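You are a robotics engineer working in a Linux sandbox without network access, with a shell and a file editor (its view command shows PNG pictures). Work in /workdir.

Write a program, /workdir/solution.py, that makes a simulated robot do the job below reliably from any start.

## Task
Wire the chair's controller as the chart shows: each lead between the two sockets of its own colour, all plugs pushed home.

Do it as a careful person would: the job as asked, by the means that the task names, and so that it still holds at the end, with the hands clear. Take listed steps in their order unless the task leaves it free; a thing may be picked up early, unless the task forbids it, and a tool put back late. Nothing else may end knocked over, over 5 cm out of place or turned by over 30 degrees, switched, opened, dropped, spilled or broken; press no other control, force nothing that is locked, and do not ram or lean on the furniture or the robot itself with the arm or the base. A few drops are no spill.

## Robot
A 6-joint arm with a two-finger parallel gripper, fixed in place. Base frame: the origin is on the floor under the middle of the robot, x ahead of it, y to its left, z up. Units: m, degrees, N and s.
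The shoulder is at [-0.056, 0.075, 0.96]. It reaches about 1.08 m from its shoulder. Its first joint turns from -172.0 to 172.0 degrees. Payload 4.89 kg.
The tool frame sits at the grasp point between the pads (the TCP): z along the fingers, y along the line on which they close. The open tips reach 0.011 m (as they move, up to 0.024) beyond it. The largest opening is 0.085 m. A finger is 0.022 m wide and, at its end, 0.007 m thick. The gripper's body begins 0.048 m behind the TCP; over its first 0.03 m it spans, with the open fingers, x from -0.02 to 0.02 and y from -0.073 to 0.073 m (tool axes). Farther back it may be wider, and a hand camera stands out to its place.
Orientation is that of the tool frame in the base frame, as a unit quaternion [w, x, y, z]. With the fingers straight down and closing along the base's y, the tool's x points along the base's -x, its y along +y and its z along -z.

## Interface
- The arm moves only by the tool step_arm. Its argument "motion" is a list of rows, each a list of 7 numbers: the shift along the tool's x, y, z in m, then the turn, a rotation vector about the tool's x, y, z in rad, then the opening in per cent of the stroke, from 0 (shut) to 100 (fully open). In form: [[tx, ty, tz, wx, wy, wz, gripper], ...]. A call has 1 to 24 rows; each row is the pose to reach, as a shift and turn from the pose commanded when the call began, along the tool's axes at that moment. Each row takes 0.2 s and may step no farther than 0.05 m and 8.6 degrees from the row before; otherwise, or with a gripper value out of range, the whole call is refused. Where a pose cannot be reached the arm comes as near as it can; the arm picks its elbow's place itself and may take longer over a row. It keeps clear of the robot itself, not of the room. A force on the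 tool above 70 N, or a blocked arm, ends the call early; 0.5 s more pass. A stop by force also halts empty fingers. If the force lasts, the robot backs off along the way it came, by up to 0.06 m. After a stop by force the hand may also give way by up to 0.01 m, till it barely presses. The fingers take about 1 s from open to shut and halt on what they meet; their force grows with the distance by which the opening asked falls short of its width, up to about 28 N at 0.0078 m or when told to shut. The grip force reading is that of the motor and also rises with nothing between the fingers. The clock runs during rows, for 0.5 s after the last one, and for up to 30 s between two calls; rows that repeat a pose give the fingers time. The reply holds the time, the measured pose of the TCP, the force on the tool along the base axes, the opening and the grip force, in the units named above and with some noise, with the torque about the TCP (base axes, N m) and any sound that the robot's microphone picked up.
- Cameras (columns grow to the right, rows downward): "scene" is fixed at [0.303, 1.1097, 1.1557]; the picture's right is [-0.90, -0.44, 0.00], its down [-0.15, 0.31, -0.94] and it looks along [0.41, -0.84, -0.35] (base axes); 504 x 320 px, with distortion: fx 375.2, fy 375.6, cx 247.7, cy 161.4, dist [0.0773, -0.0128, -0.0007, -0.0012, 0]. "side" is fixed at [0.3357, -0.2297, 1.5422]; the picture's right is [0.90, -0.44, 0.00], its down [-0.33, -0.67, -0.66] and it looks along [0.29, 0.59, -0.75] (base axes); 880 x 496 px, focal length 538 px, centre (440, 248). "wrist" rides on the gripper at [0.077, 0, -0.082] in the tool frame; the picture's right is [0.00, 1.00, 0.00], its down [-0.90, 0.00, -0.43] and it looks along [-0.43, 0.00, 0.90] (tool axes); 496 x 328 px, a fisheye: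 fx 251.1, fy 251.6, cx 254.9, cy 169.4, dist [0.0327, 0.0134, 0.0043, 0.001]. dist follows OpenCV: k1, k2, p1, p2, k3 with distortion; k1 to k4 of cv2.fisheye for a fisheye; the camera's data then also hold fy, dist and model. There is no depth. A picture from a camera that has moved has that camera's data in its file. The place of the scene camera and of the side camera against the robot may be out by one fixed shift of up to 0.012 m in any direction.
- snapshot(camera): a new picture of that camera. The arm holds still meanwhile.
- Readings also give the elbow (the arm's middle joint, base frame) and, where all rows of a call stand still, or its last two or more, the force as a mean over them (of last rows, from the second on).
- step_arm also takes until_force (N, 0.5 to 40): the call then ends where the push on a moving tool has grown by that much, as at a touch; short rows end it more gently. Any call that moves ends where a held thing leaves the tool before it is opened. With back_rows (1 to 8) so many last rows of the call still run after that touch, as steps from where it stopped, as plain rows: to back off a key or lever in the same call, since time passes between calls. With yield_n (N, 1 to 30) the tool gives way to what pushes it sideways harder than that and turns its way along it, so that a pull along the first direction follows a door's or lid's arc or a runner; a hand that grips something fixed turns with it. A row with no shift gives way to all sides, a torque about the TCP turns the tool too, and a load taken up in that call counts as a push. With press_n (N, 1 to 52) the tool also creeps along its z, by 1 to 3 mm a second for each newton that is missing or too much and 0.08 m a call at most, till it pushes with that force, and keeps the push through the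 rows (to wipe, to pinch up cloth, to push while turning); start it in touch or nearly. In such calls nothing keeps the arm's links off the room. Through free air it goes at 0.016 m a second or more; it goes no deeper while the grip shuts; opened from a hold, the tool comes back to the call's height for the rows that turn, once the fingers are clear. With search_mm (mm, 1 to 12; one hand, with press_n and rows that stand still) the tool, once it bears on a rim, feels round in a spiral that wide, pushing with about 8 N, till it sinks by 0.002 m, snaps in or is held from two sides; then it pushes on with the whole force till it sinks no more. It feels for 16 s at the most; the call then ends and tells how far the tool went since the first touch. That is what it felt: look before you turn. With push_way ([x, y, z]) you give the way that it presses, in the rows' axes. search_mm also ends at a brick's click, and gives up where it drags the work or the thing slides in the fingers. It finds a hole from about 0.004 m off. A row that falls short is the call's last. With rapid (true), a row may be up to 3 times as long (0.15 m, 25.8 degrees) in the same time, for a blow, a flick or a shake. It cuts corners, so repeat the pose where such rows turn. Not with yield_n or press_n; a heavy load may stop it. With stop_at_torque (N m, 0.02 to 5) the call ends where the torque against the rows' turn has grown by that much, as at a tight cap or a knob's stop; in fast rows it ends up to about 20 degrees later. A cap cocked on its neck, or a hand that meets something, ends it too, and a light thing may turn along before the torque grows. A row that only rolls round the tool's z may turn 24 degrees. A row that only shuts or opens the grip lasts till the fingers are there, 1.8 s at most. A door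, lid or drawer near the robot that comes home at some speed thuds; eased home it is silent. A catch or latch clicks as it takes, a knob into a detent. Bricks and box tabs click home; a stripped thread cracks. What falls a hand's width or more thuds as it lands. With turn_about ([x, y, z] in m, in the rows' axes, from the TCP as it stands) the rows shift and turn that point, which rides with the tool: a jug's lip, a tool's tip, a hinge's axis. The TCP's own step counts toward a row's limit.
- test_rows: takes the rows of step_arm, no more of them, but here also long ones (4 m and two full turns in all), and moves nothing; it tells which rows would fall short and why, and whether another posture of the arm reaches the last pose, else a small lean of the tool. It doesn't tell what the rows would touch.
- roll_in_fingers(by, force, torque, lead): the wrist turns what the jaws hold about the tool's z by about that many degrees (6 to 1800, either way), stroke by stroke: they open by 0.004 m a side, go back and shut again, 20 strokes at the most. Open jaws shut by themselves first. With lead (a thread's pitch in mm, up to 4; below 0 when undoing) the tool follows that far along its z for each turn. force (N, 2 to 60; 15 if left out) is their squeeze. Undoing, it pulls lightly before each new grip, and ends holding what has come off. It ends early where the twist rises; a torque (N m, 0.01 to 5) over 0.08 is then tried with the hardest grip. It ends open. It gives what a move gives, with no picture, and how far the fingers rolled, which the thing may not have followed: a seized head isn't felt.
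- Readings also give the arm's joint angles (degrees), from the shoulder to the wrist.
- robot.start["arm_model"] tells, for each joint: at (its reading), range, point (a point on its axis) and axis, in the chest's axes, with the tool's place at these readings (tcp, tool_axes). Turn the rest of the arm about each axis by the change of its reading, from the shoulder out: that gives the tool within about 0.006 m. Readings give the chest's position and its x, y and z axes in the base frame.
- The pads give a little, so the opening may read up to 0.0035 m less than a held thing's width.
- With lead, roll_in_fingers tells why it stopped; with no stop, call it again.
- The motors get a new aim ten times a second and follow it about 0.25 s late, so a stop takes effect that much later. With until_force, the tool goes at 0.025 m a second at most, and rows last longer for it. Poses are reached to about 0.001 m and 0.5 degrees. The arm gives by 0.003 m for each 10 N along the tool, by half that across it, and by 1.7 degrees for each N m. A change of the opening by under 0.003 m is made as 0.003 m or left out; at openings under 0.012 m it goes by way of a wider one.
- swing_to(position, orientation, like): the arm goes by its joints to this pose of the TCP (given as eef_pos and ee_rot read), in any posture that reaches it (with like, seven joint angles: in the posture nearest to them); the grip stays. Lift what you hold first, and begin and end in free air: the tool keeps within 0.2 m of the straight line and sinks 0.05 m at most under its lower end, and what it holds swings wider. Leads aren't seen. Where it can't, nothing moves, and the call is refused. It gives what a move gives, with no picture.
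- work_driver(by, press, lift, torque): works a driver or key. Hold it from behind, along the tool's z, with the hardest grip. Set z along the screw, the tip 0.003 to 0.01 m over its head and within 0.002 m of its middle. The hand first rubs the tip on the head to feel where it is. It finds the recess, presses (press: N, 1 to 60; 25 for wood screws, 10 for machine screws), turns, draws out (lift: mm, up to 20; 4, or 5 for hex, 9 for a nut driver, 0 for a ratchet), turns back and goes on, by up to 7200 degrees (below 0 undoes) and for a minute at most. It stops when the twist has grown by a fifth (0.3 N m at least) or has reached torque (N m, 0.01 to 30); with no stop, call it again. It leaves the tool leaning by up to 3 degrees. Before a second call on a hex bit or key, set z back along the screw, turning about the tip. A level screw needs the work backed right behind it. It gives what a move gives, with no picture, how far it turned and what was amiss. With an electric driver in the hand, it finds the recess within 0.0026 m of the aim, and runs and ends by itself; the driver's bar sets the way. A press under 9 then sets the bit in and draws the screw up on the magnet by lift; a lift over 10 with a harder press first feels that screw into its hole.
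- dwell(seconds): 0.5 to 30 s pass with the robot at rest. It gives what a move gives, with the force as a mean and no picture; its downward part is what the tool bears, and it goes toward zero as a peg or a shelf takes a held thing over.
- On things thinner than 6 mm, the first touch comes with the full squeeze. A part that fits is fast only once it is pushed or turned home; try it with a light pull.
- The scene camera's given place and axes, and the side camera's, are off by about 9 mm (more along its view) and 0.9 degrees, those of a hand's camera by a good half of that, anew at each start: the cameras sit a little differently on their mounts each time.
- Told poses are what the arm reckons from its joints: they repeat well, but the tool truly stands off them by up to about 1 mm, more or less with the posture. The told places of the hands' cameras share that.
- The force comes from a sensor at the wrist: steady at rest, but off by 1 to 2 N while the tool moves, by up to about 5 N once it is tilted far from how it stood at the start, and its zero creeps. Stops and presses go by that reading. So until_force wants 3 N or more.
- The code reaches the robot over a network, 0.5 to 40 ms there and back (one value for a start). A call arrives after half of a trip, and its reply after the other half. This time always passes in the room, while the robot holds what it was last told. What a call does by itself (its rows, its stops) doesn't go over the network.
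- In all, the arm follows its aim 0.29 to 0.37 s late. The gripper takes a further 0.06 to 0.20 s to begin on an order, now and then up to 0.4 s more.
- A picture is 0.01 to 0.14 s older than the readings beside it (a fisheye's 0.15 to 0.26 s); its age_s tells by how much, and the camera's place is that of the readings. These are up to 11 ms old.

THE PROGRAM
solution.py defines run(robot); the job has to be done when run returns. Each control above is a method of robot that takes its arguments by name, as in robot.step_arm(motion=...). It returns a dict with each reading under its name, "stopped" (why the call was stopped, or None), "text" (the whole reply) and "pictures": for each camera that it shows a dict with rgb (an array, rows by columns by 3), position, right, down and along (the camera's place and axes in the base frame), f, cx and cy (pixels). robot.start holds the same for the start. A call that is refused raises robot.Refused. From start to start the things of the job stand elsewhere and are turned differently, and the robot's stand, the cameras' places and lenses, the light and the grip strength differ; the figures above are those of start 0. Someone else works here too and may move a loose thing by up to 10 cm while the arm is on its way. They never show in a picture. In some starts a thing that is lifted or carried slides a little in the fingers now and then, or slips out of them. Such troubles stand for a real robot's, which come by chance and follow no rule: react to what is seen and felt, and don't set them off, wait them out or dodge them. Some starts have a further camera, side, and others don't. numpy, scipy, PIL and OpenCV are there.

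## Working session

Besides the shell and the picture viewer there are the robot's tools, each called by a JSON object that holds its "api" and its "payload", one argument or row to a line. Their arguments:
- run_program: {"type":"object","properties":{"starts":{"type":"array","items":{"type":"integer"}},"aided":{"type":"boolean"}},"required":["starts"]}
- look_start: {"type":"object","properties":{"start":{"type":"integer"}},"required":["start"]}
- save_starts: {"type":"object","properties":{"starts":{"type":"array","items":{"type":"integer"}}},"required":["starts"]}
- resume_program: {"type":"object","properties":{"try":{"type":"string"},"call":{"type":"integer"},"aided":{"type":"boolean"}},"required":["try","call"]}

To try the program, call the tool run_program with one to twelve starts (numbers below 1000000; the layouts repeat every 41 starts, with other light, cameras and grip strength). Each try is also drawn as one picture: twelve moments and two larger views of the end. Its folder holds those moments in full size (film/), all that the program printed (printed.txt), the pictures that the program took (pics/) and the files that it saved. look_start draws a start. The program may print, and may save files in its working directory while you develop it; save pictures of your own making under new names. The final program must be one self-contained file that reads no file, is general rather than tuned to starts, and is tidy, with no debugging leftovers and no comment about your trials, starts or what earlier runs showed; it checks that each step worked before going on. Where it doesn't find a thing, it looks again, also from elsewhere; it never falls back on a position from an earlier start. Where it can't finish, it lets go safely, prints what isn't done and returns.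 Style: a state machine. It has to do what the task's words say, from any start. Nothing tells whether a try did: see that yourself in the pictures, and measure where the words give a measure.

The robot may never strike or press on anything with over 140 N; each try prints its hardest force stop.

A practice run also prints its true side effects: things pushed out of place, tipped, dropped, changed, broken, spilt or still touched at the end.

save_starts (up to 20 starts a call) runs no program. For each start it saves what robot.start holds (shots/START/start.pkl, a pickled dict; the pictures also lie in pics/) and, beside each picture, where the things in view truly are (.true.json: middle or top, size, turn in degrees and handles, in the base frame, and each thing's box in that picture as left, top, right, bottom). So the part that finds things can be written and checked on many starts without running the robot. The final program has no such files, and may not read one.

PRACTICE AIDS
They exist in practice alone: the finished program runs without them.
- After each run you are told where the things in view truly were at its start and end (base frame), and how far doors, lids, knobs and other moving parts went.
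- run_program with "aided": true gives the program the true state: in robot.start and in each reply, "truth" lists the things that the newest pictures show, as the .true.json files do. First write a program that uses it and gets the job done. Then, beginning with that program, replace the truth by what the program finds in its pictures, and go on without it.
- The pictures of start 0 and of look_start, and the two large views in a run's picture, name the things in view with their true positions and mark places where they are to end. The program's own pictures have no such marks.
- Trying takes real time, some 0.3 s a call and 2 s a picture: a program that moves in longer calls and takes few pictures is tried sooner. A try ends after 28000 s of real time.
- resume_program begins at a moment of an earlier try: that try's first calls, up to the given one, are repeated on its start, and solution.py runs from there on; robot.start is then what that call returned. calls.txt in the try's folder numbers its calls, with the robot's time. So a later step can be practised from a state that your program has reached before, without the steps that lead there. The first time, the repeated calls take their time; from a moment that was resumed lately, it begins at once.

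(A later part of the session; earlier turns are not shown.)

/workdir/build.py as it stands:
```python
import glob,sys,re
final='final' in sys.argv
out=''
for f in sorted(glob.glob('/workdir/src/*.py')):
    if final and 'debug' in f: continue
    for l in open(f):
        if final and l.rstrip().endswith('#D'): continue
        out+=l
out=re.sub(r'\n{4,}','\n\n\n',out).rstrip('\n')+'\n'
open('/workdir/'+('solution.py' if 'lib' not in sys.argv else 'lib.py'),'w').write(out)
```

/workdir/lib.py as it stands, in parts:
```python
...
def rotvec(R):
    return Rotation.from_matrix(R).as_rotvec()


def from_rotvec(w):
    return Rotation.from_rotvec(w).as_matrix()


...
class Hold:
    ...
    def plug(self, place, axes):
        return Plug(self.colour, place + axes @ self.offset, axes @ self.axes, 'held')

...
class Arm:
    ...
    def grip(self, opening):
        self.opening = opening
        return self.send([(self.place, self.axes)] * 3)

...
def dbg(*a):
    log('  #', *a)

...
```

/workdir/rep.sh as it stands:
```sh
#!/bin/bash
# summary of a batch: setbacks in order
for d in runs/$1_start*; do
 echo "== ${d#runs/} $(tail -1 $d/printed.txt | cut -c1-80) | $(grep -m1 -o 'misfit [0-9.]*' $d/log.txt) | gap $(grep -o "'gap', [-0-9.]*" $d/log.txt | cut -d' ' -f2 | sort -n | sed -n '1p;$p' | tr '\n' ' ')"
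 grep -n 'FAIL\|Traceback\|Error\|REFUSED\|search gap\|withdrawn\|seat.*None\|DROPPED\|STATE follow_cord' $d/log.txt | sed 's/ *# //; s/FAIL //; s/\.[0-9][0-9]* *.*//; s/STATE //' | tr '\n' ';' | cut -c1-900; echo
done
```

{"api": "resume_program", "payload": {
  "try": "023_start101",
  "call": 359,
  "aided": true
}}

```text
start 101: the program ran to its end; ended at 1137 s after 383 calls; force stops 0; side effects: none; picture: runs/024_start101/film.png
truly, at the start (base frame, m): red lead middle [0.679, 0.467, 0.743]; red plug middle [0.805, 0.426, 0.747], turned -85.0 degrees; red plug middle [0.797, 0.529, 0.747], turned -85.0 degrees; blue lead middle [0.526, 0.506, 0.74]; blue plug middle [0.656, 0.477, 0.747], turned -80.0 degrees; blue plug middle [0.636, 0.58, 0.747], turned -80.0 degrees; yellow lead middle [0.632, 0.298, 0.743]; yellow plug middle [0.755, 0.347, 0.747], turned -92.0 degrees; yellow plug middle [0.752, 0.243, 0.747], turned -92.0 degrees; green lead middle [0.691, 0.137, 0.743]; green plug middle [0.814, 0.187, 0.747], turned -91.0 degrees; green plug middle [0.812, 0.083, 0.747], turned -91.0 degrees; white lead middle [0.591, 0.021, 0.744]; white plug middle [0.691, 0.107, 0.747], turned -71.0 degrees; white plug middle [0.723, 0.011, 0.747], turned -71.0 degrees
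truly, at the end (base frame, m): red lead middle [0.73, 0.437, 0.762]; red plug middle [0.85, 0.384, 0.782], turned -90.0 degrees; red plug middle [0.85, 0.495, 0.782], turned -90.0 degrees; blue lead middle [0.754, 0.489, 0.771]; blue plug middle [0.85, 0.342, 0.782], turned -90.0 degrees; blue plug middle [0.85, 0.635, 0.782], turned -90.0 degrees; yellow lead middle [0.732, 0.203, 0.761]; yellow plug middle [0.85, 0.258, 0.782], turned -90.0 degrees; yellow plug middle [0.85, 0.135, 0.782], turned -90.0 degrees; green lead middle [0.746, 0.172, 0.764]; green plug middle [0.85, 0.3, 0.782], turned -90.0 degrees; green plug middle [0.85, 0.042, 0.782], turned -90.0 degrees; white lead middle [0.747, 0.084, 0.768]; white plug middle [0.85, 0.216, 0.782], turned -90.0 degrees; white plug middle [0.85, -0.05, 0.782], turned -91.0 degrees
All leads are wired.
12 1137
```

```bash
cd /workdir && grep -v "    mv\|look\|option" runs/024_start101/log.txt | head -75 | cut -c1-170; ./rep.sh 024; grep "push gap" runs/024_start101/log.txt | cut -c1-60 | tr '\n' ';'
```

```text
STATE survey 587.1
STATE inspect 596.7
  # seat red (0.44, 'gap', 6.9, -1.0, 'err [ 8.4 -0.5 12.2][-0.1 20.  -1.1]')
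  # FAIL inspect red
STATE regrip 602.4
  # short [0.2872 0.1748 0.0258]
STATE lost 610.8
  # FAIL lost red
STATE inspect 614.5
  # seat red (0.4, 'gap', 5.3, -0.9, 'err [ 9.8 -0.6 11.6][-0.  19.8 -1. ]')
  # FAIL inspect red
STATE regrip 616.
  # short [0.4326 0.4771 0.6258]
STATE lost 623.9
  # FAIL lost red
STATE inspect 627.6
  # seat red None
  # seat red (0.61, 'gap', 15.3, 7.2, 'err [ 0.5 -4.1 15. ][ 1.4 19.8  7. ]')
  # FAIL inspect red
STATE scan 631.1
  # found 5 of 6 []
  # found 5 of 6 []
  # found 6 of 6 [('red', 0.53)]
STATE choose 667.9
  # chosen blue ('[0.7784 0.4654 0.7468]', -24) to [0.8604 0.3421 0.7821]
STATE approach 667.9
  # hover (0.98, '[0.7782 0.4651 0.7469]', 'roll', 0, 'err [ 1.1  0.6 -1.1][ 0.1 -0.8 -0. ]')
  # grasp (np.float64(0.0), {'cant': 0, 'along': -0.005, 'lean': 20, 'yaw': 0, 'roll': 0, 'low': 0.0, 'high': 0.0})
STATE take 680.9
  # short [ 0.3596 -0.2405 -0.1414]
STATE carry 689.2
STATE align 701.2
  # in hand 0.8836 [0.1207 0.4072 0.2953] [ 0.0339  0.313  -0.0398] err [1.4 0.3 0.2][ 0.1 -0.7 -0.2]
STATE insert 702.8
  # probe gap 2.2182 False
STATE push 704.3
  # push gap -0.693 True [-26.6  -2.3   5.7]
STATE release 705.8
STATE inspect 711.2
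  # seat blue (0.76, 'gap', -0.1, -0.1, 'err [0.5 0.7 0.2][ 0.1 -0.8 -0.2]')
STATE scan 712.7
  # found 5 of 5 []
STATE choose 722.9
  # chosen red ('[0.8407 0.4935 0.7468]', -4) to [0.8606 0.4952 0.7823]
STATE approach 722.9
  # hover (0.88, '[0.8399 0.4938 0.7471]', 'roll', 0, 'err [-0.1  0.8  0.1][ 0.   0.1 -0.4]')
  # grasp (np.float64(0.0), {'cant': 0, 'along': -0.005, 'lean': 20, 'yaw': 0, 'roll': 0, 'low': 0.0, 'high': 0.0})
STATE pull_out 729.1
STATE hoist 729.1
  # pull 0.0216 {'k': 11, 'lean': 10, 'back': 0, 'z': 0.002, 'cords': 0.0, 'between': 0.0}
  # way out [-0.0548  0.0042  0.      0.    ]
  # short [-0.5601  0.2487  0.5516]
  # FAIL hoist red
STATE scan 755.4
STATE check_all 755.4
  # seat white None
  # seat green None
  # seat yellow (0.83, 'gap', 0.2, -0.1, 'err [-0.1  0.6  0.2][-0.   0.9 -0.2]')
  # seat white None
  # seat yellow (0.67, 'gap', -0.0, -0.2, 'err [0.2 0.7 0.3][-0.1 -0.4 -0.2]')
  # seat green None
  # seat blue (0.85, 'gap', 1.7, -7.7, 'err [-0.5  1.   0.2][-0.3  0.1  0.2]')
  # FAIL check_all blue
STATE inspect 769.5
  # seat blue (0.84, 'gap', 1.8, -7.2, 'err [-0.5  0.6  0.1][-0.4 -0.1  0.7]')
  # FAIL inspect blue
STATE regrip 770.9
  # short [ 0.323  -0.1849 -0.1725]
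STATE push 779.1
  # push gap -0.0083 False [-5.1 -0.9  3.9]
  # push gap -0.1072 False [-1.7  0.2  3.3]
STATE release 781.8
STATE inspect 785.
  # seat blue (0.78, 'gap', -0.1, -0.2, 'err [0.5 0.7 0.1][ 0.1 -0.  -0.3]')
STATE scan 786.3
== 024_start101 12 1137 |  | gap -0.5 15.3 
15:inspect red;26:lost red;31:inspect red;42:lost red;46:seat red None;50:inspect red;170:hoist red;176:seat white None;179:seat green None;185:seat white None;191:seat green None;195:check_all blue;200:inspect blue;459:hoist white;500:hoist white;589:check_all blue;594:inspect blue;

  # push gap -0.693 True [-26.6  -2.3   5.7];  # push gap -0.0083 False [-5.1 -0.9  3.9];  # push gap -0.1072 False [-1.7  0.2  3.3];  # push gap 0.2736 True [-4.7 -0.5  3.4];  # push gap 0.3381 True [-2.1  0.2  2.5];  # push gap -0.7095 True [-28.2  -1.2   6.7];  # push gap 0.1243 True [-27.6  -2.3   5.3];  # push gap -0.0872 True [-30.5   0.5   8. ];  # push gap 0.253 True [-5.6 -0.5  3.8];  # push gap 0.165 True [-5.2 -0.8  3.3];  # push gap 0.5934 False [-4.  -3.   4.4];  # push gap 0.6671 False [-1.  -1.3  4. ];
```

```bash
cd /workdir && cat > stress2.py <<'EOF'

class Slippy(Job):
    """Lets plugs slip at random points of the carry."""
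    def carry(self):
        if not hasattr(self, 'rng'):
            self.rng = np.random.default_rng(int(abs(self.row.middle[0]) * 1e7) % 100000); self.left = 4
        arm = self.arm
        if self.left and self.rng.random() < 0.45:
            self.left -= 1
            when = [int(self.rng.integers(1, 4))]; share = self.rng.uniform(0.3, 1.0)
            real = arm.tow; n = [0]
            def tow(place, axes):
                arm.tow = real
                n[0] += 1
                if n[0] < when[0]:
                    r = real(place, axes); arm.tow = tow; return r
                tw = rotvec(axes @ arm.axes.T)
                real(arm.place + share * (place - arm.place), from_rotvec(share * tw) @ arm.axes)
                arm.grip(0.03); arm.grip(0.0)
                dbg('DROPPED', self.plug.colour, n[0], round(share, 2))
                return False
            arm.tow = tow
        return super().carry()
Job = Slippy
EOF
python3 build.py lib && cat lib.py stress2.py > solution.py
```

```text
(no output)
```

{"api": "run_program", "payload": {
  "starts": [123,124,125,126,127,128,129,130],
  "aided": true
}}

```text
start 123: the program ran to its end; ended at 751 s after 519 calls; force stops 0; side effects: none; picture: runs/025_start123/film.png
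truly, at the start (base frame, m): red lead middle [0.615, 0.517, 0.743]; red plug middle [0.73, 0.45, 0.747], turned -97.0 degrees; red plug middle [0.742, 0.554, 0.747], turned -97.0 degrees; blue lead middle [0.519, 0.631, 0.743]; blue plug middle [0.646, 0.595, 0.747], turned -83.0 degrees; blue plug middle [0.633, 0.698, 0.747], turned -83.0 degrees; yellow lead middle [0.648, 0.329, 0.743]; yellow plug middle [0.771, 0.378, 0.747], turned -92.0 degrees; yellow plug middle [0.768, 0.274, 0.747], turned -92.0 degrees; green lead middle [0.587, 0.201, 0.743]; green plug middle [0.706, 0.259, 0.747], turned -88.0 degrees; green plug middle [0.711, 0.155, 0.747], turned -88.0 degrees; white lead middle [0.548, 0.052, 0.743]; white plug middle [0.681, 0.059, 0.747], turned -110.0 degrees; white plug middle [0.645, -0.038, 0.747], turned -110.0 degrees
truly, at the end (base frame, m): red lead middle [0.68, 0.488, 0.762]; red plug middle [0.8, 0.435, 0.782], turned -90.0 degrees; red plug middle [0.8, 0.546, 0.782], turned -90.0 degrees; blue lead middle [0.704, 0.539, 0.771]; blue plug middle [0.8, 0.393, 0.782], turned -91.0 degrees; blue plug middle [0.8, 0.686, 0.782], turned -90.0 degrees; yellow lead middle [0.681, 0.246, 0.761]; yellow plug middle [0.8, 0.308, 0.782], turned -90.0 degrees; yellow plug middle [0.8, 0.186, 0.782], turned -90.0 degrees; green lead middle [0.696, 0.222, 0.761]; green plug middle [0.8, 0.35, 0.782], turned -90.0 degrees; green plug middle [0.8, 0.093, 0.781], turned -90.0 degrees; white lead middle [0.697, 0.134, 0.767]; white plug middle [0.8, 0.266, 0.782], turned -90.0 degrees; white plug middle [0.8, 0.001, 0.782], turned -90.0 degrees; limit switch middle [1.006, 0.852, 0.753], turned -90.0 degrees
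All leads are wired.
8 751

start 124: the program ran to its end; ended at 817 s after 594 calls; force stops 0; side effects: none; picture: runs/025_start124/film.png
truly, at the start (base frame, m): red lead middle [0.615, 0.57, 0.743]; red plug middle [0.717, 0.486, 0.747], turned -106.0 degrees; red plug middle [0.748, 0.585, 0.747], turned -108.0 degrees; blue lead middle [0.562, 0.644, 0.745]; blue plug middle [0.69, 0.632, 0.747], turned -69.0 degrees; blue plug middle [0.664, 0.735, 0.747], turned -70.0 degrees; yellow lead middle [0.575, 0.357, 0.743]; yellow plug middle [0.68, 0.437, 0.747], turned -76.0 degrees; yellow plug middle [0.706, 0.336, 0.747], turned -76.0 degrees; green lead middle [0.559, 0.193, 0.743]; green plug middle [0.672, 0.263, 0.747], turned -82.0 degrees; green plug middle [0.687, 0.16, 0.747], turned -82.0 degrees; white lead middle [0.547, 0.007, 0.743]; white plug middle [0.672, 0.05, 0.747], turned -94.0 degrees; white plug middle [0.665, -0.054, 0.747], turned -94.0 degrees
truly, at the end (base frame, m): red lead middle [0.68, 0.494, 0.761]; red plug middle [0.8, 0.434, 0.781], turned -90.0 degrees; red plug middle [0.8, 0.545, 0.782], turned -90.0 degrees; blue lead middle [0.704, 0.539, 0.77]; blue plug middle [0.8, 0.392, 0.782], turned -90.0 degrees; blue plug middle [0.8, 0.685, 0.782], turned -90.0 degrees; yellow lead middle [0.681, 0.243, 0.76]; yellow plug middle [0.8, 0.308, 0.782], turned -90.0 degrees; yellow plug middle [0.8, 0.185, 0.782], turned -90.0 degrees; green lead middle [0.696, 0.223, 0.764]; green plug middle [0.8, 0.35, 0.782], turned -90.0 degrees; green plug middle [0.8, 0.092, 0.782], turned -90.0 degrees; white lead middle [0.697, 0.134, 0.767]; white plug middle [0.8, 0.266, 0.782], turned -90.0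 degrees; white plug middle [0.8, 0.0, 0.782], turned -90.0 degrees; limit switch middle [1.093, 0.808, 0.753], turned -92.0 degrees
All leads are wired.
14 817

start 125: the program ran to its end; ended at 629 s after 444 calls; force stops 0; side effects: none; picture: runs/025_start125/film.png
truly, at the start (base frame, m): red lead middle [0.503, 0.479, 0.743]; red plug middle [0.635, 0.465, 0.747], turned -73.0 degrees; red plug middle [0.604, 0.565, 0.747], turned -73.0 degrees; blue lead middle [0.489, 0.657, 0.743]; blue plug middle [0.615, 0.616, 0.747], turned -85.0 degrees; blue plug middle [0.606, 0.72, 0.747], turned -85.0 degrees; yellow lead middle [0.562, 0.32, 0.745]; yellow plug middle [0.669, 0.38, 0.747], turned -92.0 degrees; yellow plug middle [0.697, 0.278, 0.747], turned -88.0 degrees; green lead middle [0.57, 0.311, 0.743]; green plug middle [0.704, 0.322, 0.747], turned -110.0 degrees; green plug middle [0.666, 0.223, 0.747], turned -103.0 degrees; white lead middle [0.603, -0.038, 0.743]; white plug middle [0.725, 0.015, 0.747], turned -90.0 degrees; white plug middle [0.725, -0.089, 0.747], turned -90.0 degrees
truly, at the end (base frame, m): red lead middle [0.63, 0.488, 0.762]; red plug middle [0.75, 0.434, 0.782], turned -90.0 degrees; red plug middle [0.75, 0.545, 0.782], turned -90.0 degrees; blue lead middle [0.654, 0.538, 0.771]; blue plug middle [0.75, 0.392, 0.782], turned -90.0 degrees; blue plug middle [0.75, 0.685, 0.782], turned -90.0 degrees; yellow lead middle [0.631, 0.245, 0.762]; yellow plug middle [0.75, 0.308, 0.782], turned -90.0 degrees; yellow plug middle [0.75, 0.185, 0.782], turned -90.0 degrees; green lead middle [0.647, 0.222, 0.762]; green plug middle [0.75, 0.35, 0.782], turned -89.0 degrees; green plug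 middle [0.75, 0.092, 0.782], turned -90.0 degrees; white lead middle [0.647, 0.134, 0.767]; white plug middle [0.75, 0.266, 0.782], turned -90.0 degrees; white plug middle [0.75, 0.0, 0.782], turned -90.0 degrees
All leads are wired.
4 629

start 126: the program ran to its end; ended at 987 s after 642 calls; force stops 0; side effects: none; picture: runs/025_start126/film.png
truly, at the start (base frame, m): red lead middle [0.572, 0.284, 0.743]; red plug middle [0.679, 0.206, 0.747], turned -103.0 degrees; red plug middle [0.702, 0.307, 0.747], turned -103.0 degrees; blue lead middle [0.567, 0.571, 0.743]; blue plug middle [0.659, 0.474, 0.747], turned -114.0 degrees; blue plug middle [0.7, 0.57, 0.747], turned -114.0 degrees; yellow lead middle [0.686, 0.279, 0.744]; yellow plug middle [0.799, 0.337, 0.747], turned -82.0 degrees; yellow plug middle [0.813, 0.234, 0.747], turned -82.0 degrees; green lead middle [0.646, 0.149, 0.743]; green plug middle [0.783, 0.142, 0.747], turned -121.0 degrees; green plug middle [0.73, 0.053, 0.747], turned -121.0 degrees; white lead middle [0.667, -0.166, 0.743]; white plug middle [0.79, -0.115, 0.747], turned -91.0 degrees; white plug middle [0.789, -0.219, 0.747], turned -91.0 degrees
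truly, at the end (base frame, m): red lead middle [0.73, 0.342, 0.761]; red plug middle [0.85, 0.284, 0.782], turned -90.0 degrees; red plug middle [0.85, 0.395, 0.782], turned -90.0 degrees; blue lead middle [0.754, 0.388, 0.771]; blue plug middle [0.85, 0.242, 0.782], turned -90.0 degrees; blue plug middle [0.85, 0.535, 0.782], turned -90.0 degrees; yellow lead middle [0.732, 0.103, 0.762]; yellow plug middle [0.85, 0.158, 0.782], turned -90.0 degrees; yellow plug middle [0.85, 0.035, 0.782], turned -90.0 degrees; green lead middle [0.747, 0.067, 0.761]; green plug middle [0.85, 0.2, 0.782], turned -90.0 degrees; green plug middle [0.85, -0.058, 0.782], turned -90.0 degrees; white lead middle [0.747, -0.016, 0.767]; white plug middle [0.85, 0.116, 0.782], turned -90.0 degrees; white plug middle [0.85, -0.15, 0.782], turned -90.0 degrees; limit switch middle [1.056, 0.702, 0.753], turned -90.0 degrees
All leads are wired.
11 987

start 127: the program ran to its end; ended at 706 s after 468 calls; force stops 0; side effects: none; picture: runs/025_start127/film.png
truly, at the start (base frame, m): red lead middle [0.466, 0.285, 0.743]; red plug middle [0.594, 0.251, 0.747], turned -82.0 degrees; red plug middle [0.579, 0.354, 0.747], turned -82.0 degrees; blue lead middle [0.544, 0.495, 0.743]; blue plug middle [0.663, 0.437, 0.747], turned -93.0 degrees; blue plug middle [0.668, 0.541, 0.747], turned -93.0 degrees; yellow lead middle [0.469, 0.245, 0.744]; yellow plug middle [0.584, 0.312, 0.747], turned -83.0 degrees; yellow plug middle [0.597, 0.209, 0.747], turned -83.0 degrees; green lead middle [0.533, 0.104, 0.743]; green plug middle [0.65, 0.167, 0.747], turned -85.0 degrees; green plug middle [0.659, 0.064, 0.747], turned -85.0 degrees; white lead middle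 [0.401, 0.091, 0.743]; white plug middle [0.534, 0.095, 0.747], turned -111.0 degrees; white plug middle [0.495, -0.002, 0.747], turned -112.0 degrees
truly, at the end (base frame, m): red lead middle [0.58, 0.386, 0.762]; red plug middle [0.7, 0.334, 0.782], turned -90.0 degrees; red plug middle [0.7, 0.445, 0.782], turned -90.0 degrees; blue lead middle [0.606, 0.439, 0.763]; blue plug middle [0.7, 0.292, 0.782], turned -90.0 degrees; blue plug middle [0.7, 0.585, 0.782], turned -90.0 degrees; yellow lead middle [0.581, 0.146, 0.762]; yellow plug middle [0.7, 0.208, 0.782], turned -90.0 degrees; yellow plug middle [0.7, 0.085, 0.782], turned -90.0 degrees; green lead middle [0.596, 0.122, 0.763]; green plug middle [0.7, 0.25, 0.782], turned -90.0 degrees; green plug middle [0.7, -0.008, 0.782], turned -90.0 degrees; white lead middle [0.598, 0.034, 0.764]; white plug middle [0.7, 0.166, 0.782], turned -90.0 degrees; white plug middle [0.7, -0.1, 0.782], turned -90.0 degrees; limit switch middle [0.906, 0.752, 0.753], turned -90.0 degrees
All leads are wired.
7 706

start 128: the program ran to its end; ended at 693 s after 460 calls; force stops 0; side effects: none; picture: runs/025_start128/film.png
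truly, at the start (base frame, m): red lead middle [0.622, 0.448, 0.743]; red plug middle [0.754, 0.439, 0.747], turned -71.0 degrees; red plug middle [0.72, 0.537, 0.747], turned -71.0 degrees; blue lead middle [0.539, 0.584, 0.743]; blue plug middle [0.672, 0.589, 0.747], turned -65.0 degrees; blue plug middle [0.628, 0.683, 0.747], turned -65.0 degrees; yellow lead middle [0.593, 0.32, 0.743]; yellow plug middle [0.729, 0.334, 0.747], turned -107.0 degrees; yellow plug middle [0.688, 0.235, 0.747], turned -101.0 degrees; green lead middle [0.519, 0.236, 0.744]; green plug middle [0.648, 0.286, 0.747], turned -91.0 degrees; green plug middle [0.633, 0.175, 0.747], turned -94.0 degrees; white lead middle [0.653, -0.095, 0.743]; white plug middle [0.774, -0.039, 0.747], turned -88.0 degrees; white plug middle [0.777, -0.143, 0.747], turned -88.0 degrees
truly, at the end (base frame, m): red lead middle [0.68, 0.437, 0.761]; red plug middle [0.8, 0.384, 0.782], turned -90.0 degrees; red plug middle [0.8, 0.495, 0.782], turned -90.0 degrees; blue lead middle [0.704, 0.488, 0.771]; blue plug middle [0.8, 0.342, 0.782], turned -90.0 degrees; blue plug middle [0.8, 0.635, 0.782], turned -90.0 degrees; yellow lead middle [0.681, 0.194, 0.761]; yellow plug middle [0.8, 0.258, 0.782], turned -90.0 degrees; yellow plug middle [0.8, 0.135, 0.782], turned -90.0 degrees; green lead middle [0.695, 0.172, 0.765]; green plug middle [0.8, 0.3, 0.782], turned -90.0 degrees; green plug middle [0.8, 0.042, 0.782], turned -90.0 degrees; white lead middle [0.697, 0.084, 0.769]; white plug middle [0.8, 0.216, 0.782], turned -90.0 degrees; white plug middle [0.8, -0.05, 0.782], turned -90.0 degrees; wiring chart middle [1.069, 0.4, 0.873], turned -83.0 degrees
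All leads are wired.
5 692

start 129: the program ran to its end; ended at 793 s after 517 calls; force stops 0; side effects: none; picture: runs/025_start129/film.png
truly, at the start (base frame, m): red lead middle [0.592, 0.337, 0.743]; red plug middle [0.724, 0.348, 0.747], turned -63.0 degrees; red plug middle [0.676, 0.44, 0.747], turned -63.0 degrees; blue lead middle [0.677, 0.549, 0.743]; blue plug middle [0.795, 0.489, 0.747], turned -94.0 degrees; blue plug middle [0.802, 0.592, 0.747], turned -94.0 degrees; yellow lead middle [0.658, 0.345, 0.745]; yellow plug middle [0.791, 0.352, 0.747], turned -109.0 degrees; yellow plug middle [0.756, 0.254, 0.747], turned -112.0 degrees; green lead middle [0.668, 0.094, 0.743]; green plug middle [0.775, 0.172, 0.747], turned -77.0 degrees; green plug middle [0.798, 0.071, 0.747], turned -77.0 degrees; white lead middle [0.69, -0.047, 0.743]; white plug middle [0.813, 0.003, 0.747], turned -91.0 degrees; white plug middle [0.81, -0.101, 0.747], turned -91.0 degrees
truly, at the end (base frame, m): red lead middle [0.73, 0.388, 0.762]; red plug middle [0.85, 0.334, 0.782], turned -90.0 degrees; red plug middle [0.85, 0.445, 0.782], turned -90.0 degrees; blue lead middle [0.754, 0.439, 0.771]; blue plug middle [0.85, 0.292, 0.782], turned -90.0 degrees; blue plug middle [0.85, 0.585, 0.782], turned -90.0 degrees; yellow lead middle [0.731, 0.145, 0.762]; yellow plug middle [0.85, 0.208, 0.782], turned -90.0 degrees; yellow plug middle [0.85, 0.085, 0.782], turned -90.0 degrees; green lead middle [0.747, 0.121, 0.762]; green plug middle [0.85, 0.25, 0.782], turned -89.0 degrees; green plug middle [0.85, -0.008, 0.782], turned -90.0 degrees; white lead middle [0.747, 0.034, 0.767]; white plug middle [0.85, 0.166, 0.782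], turned -90.0 degrees; white plug middle [0.85, -0.1, 0.782], turned -91.0 degrees; limit switch middle [1.056, 0.752, 0.753], turned -90.0 degrees
All leads are wired.
6 793

start 130: the program ran to its end; ended at 669 s after 455 calls; force stops 0; side effects: none; picture: runs/025_start130/film.png
truly, at the start (base frame, m): red lead middle [0.645, 0.359, 0.745]; red plug middle [0.734, 0.259, 0.747], turned -116.0 degrees; red plug middle [0.778, 0.354, 0.747], turned -113.0 degrees; blue lead middle [0.551, 0.481, 0.743]; blue plug middle [0.682, 0.504, 0.747], turned -57.0 degrees; blue plug middle [0.625, 0.591, 0.747], turned -57.0 degrees; yellow lead middle [0.635, 0.27, 0.743]; yellow plug middle [0.763, 0.305, 0.747], turned -98.0 degrees; yellow plug middle [0.748, 0.202, 0.747], turned -98.0 degrees; green lead middle [0.61, 0.077, 0.743]; green plug middle [0.723, 0.147, 0.747], turned -81.0 degrees; green plug middle [0.739, 0.045, 0.747], turned -81.0 degrees; white lead middle [0.688, -0.101, 0.743]; white plug middle [0.811, -0.051, 0.747], turned -91.0 degrees; white plug middle [0.809, -0.155, 0.747], turned -91.0 degrees
truly, at the end (base frame, m): red lead middle [0.73, 0.386, 0.762]; red plug middle [0.85, 0.335, 0.782], turned -90.0 degrees; red plug middle [0.85, 0.445, 0.782], turned -90.0 degrees; blue lead middle [0.754, 0.44, 0.769]; blue plug middle [0.85, 0.293, 0.782], turned -91.0 degrees; blue plug middle [0.85, 0.585, 0.782], turned -90.0 degrees; yellow lead middle [0.731, 0.145, 0.761]; yellow plug middle [0.85, 0.209, 0.782], turned -90.0 degrees; yellow plug middle [0.85, 0.085, 0.782], turned -90.0 degrees; green lead middle [0.747, 0.127, 0.765]; green plug middle [0.85, 0.25, 0.782], turned -88.0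 degrees; green plug middle [0.85, -0.008, 0.782], turned -91.0 degrees; white lead middle [0.747, 0.034, 0.768]; white plug middle [0.85, 0.166, 0.782], turned -89.0 degrees; white plug middle [0.85, -0.1, 0.782], turned -90.0 degrees; limit switch middle [1.056, 0.752, 0.753], turned -90.0 degrees
All leads are wired.
6 669
```

```bash
cd /workdir && ls && wc -l src/*.py && ./rep.sh 025 | head -150
```

```text
ba1.py
build.py
devlib.py
exp.sh
lib.py
lint.py
mkres.py
pics
rep.sh
runs
shots
solution.py
src
start0
stress.py
stress2.py
t1.py
t10.py
t11.py
t12.py
t13.py
t14.py
t15.py
t16.py
t17.py
t18.py
t19.py
t2.py
t20.py
t21.py
t22.py
t23.py
t24.py
t25.py
t26.py
t27.py
t28.py
t3.py
t4.py
t5.py
t6.py
t7.py
t8.py
t8b.py
t9.py
tmp
tools_sheet.py
   89 src/a_base.py
   68 src/b_view.py
  227 src/c_sockets.py
  325 src/d_plugs.py
  249 src/e_grasp.py
  137 src/f_arm.py
   48 src/y_debug.py
  485 src/z_job.py
 1628 total
== 025_start123 8 751 | misfit 0.1622 | gap -1.8 0.7 
66:DROPPED yellow 2 0;71:lost yellow;112:DROPPED yellow 2 0;117:lost yellow;158:DROPPED yellow 2 0;163:lost yellow;263:DROPPED red 3 0;268:lost red;272:seat red None;273:inspect red;540:hoist yellow;585:hoist yellow;889:check_all red;

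== 025_start124 14 817 | misfit 0.0802 | gap -0.8 3.7 
236:DROPPED red 1 0;241:lost red;279:DROPPED red 1 0;284:lost red;289:seat red None;290:inspect red;331:lost red;336:seat white None;339:seat green None;345:seat white None;351:seat green None;354:seat blue None;360:seat red None;363:seat blue None;457:DROPPED green 3 0;462:lost green;466:seat green None;467:inspect green;559:hoist green;598:DROPPED blue 3 0;603:lost blue;607:seat blue None;608:inspect blue;653:hoist green;945:check_all yellow;950:inspect yellow;995:check_all red;1000:inspect red;

== 025_start125 4 629 | misfit 0.1549 | gap -1.0 0.2 
67:lost green;72:seat white None;75:seat green None;78:seat yellow None;81:seat white None;84:seat yellow None;87:seat green None;90:seat blue None;93:seat red None;96:seat red None;99:seat blue None;200:DROPPED green 3 0;205:lost green;209:seat green None;210:inspect green;429:withdrawn 17;646:DROPPED white 1 0;651:lost white;

== 025_start126 11 987 | misfit 0.09 | gap -0.3 0.5 
198:DROPPED yellow 1 0;203:lost yellow;311:DROPPED yellow 3 0;316:lost yellow;320:seat yellow None;321:inspect yellow;361:DROPPED yellow 3 0;366:lost yellow;370:seat yellow None;371:inspect yellow;603:withdrawn 16;669:DROPPED white 3 0;674:lost white;678:seat white None;679:inspect white;782:hoist blue;824:hoist blue;866:hoist blue;980:hoist blue;

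== 025_start127 7 706 | misfit 0.0737 | gap -0.4 0.5 
181:DROPPED green 3 0;186:lost green;190:seat green None;191:inspect green;230:DROPPED yellow 1 0;235:lost yellow;330:DROPPED yellow 1 0;336:put_down yellow;379:DROPPED yellow 3 0;384:lost yellow;388:seat yellow None;389:inspect yellow;543:hoist red;788:unseen in hand True;

== 025_start128 5 692 | misfit 0.1592 | gap -1.5 0.4 
66:DROPPED yellow 2 0;71:lost yellow;169:DROPPED green 2 0;174:lost green;213:DROPPED green 1 0;218:lost green;263:DROPPED green 3 0;268:lost green;272:seat green None;273:inspect green;493:withdrawn 17;503:search gap 6;776:withdrawn 16;

== 025_start129 6 793 | misfit 0.1335 | gap -1.1 -0.0 
66:DROPPED green 2 0;71:lost green;113:DROPPED yellow 2 0;118:lost yellow;218:DROPPED green 2 0;223:lost green;291:hoist green;331:DROPPED green 1 0;336:lost green;666:withdrawn 17;676:search gap 4;732:hoist white;

== 025_start130 6 669 | misfit 0.116 | gap -1.0 0.3 
75:withdrawn 16;190:DROPPED red 2 0;195:lost red;235:DROPPED red 3 0;240:lost red;244:seat red None;245:inspect red;287:DROPPED blue 3 0;292:lost blue;296:seat blue None;297:inspect blue;344:DROPPED blue 2 0;349:lost blue;
```

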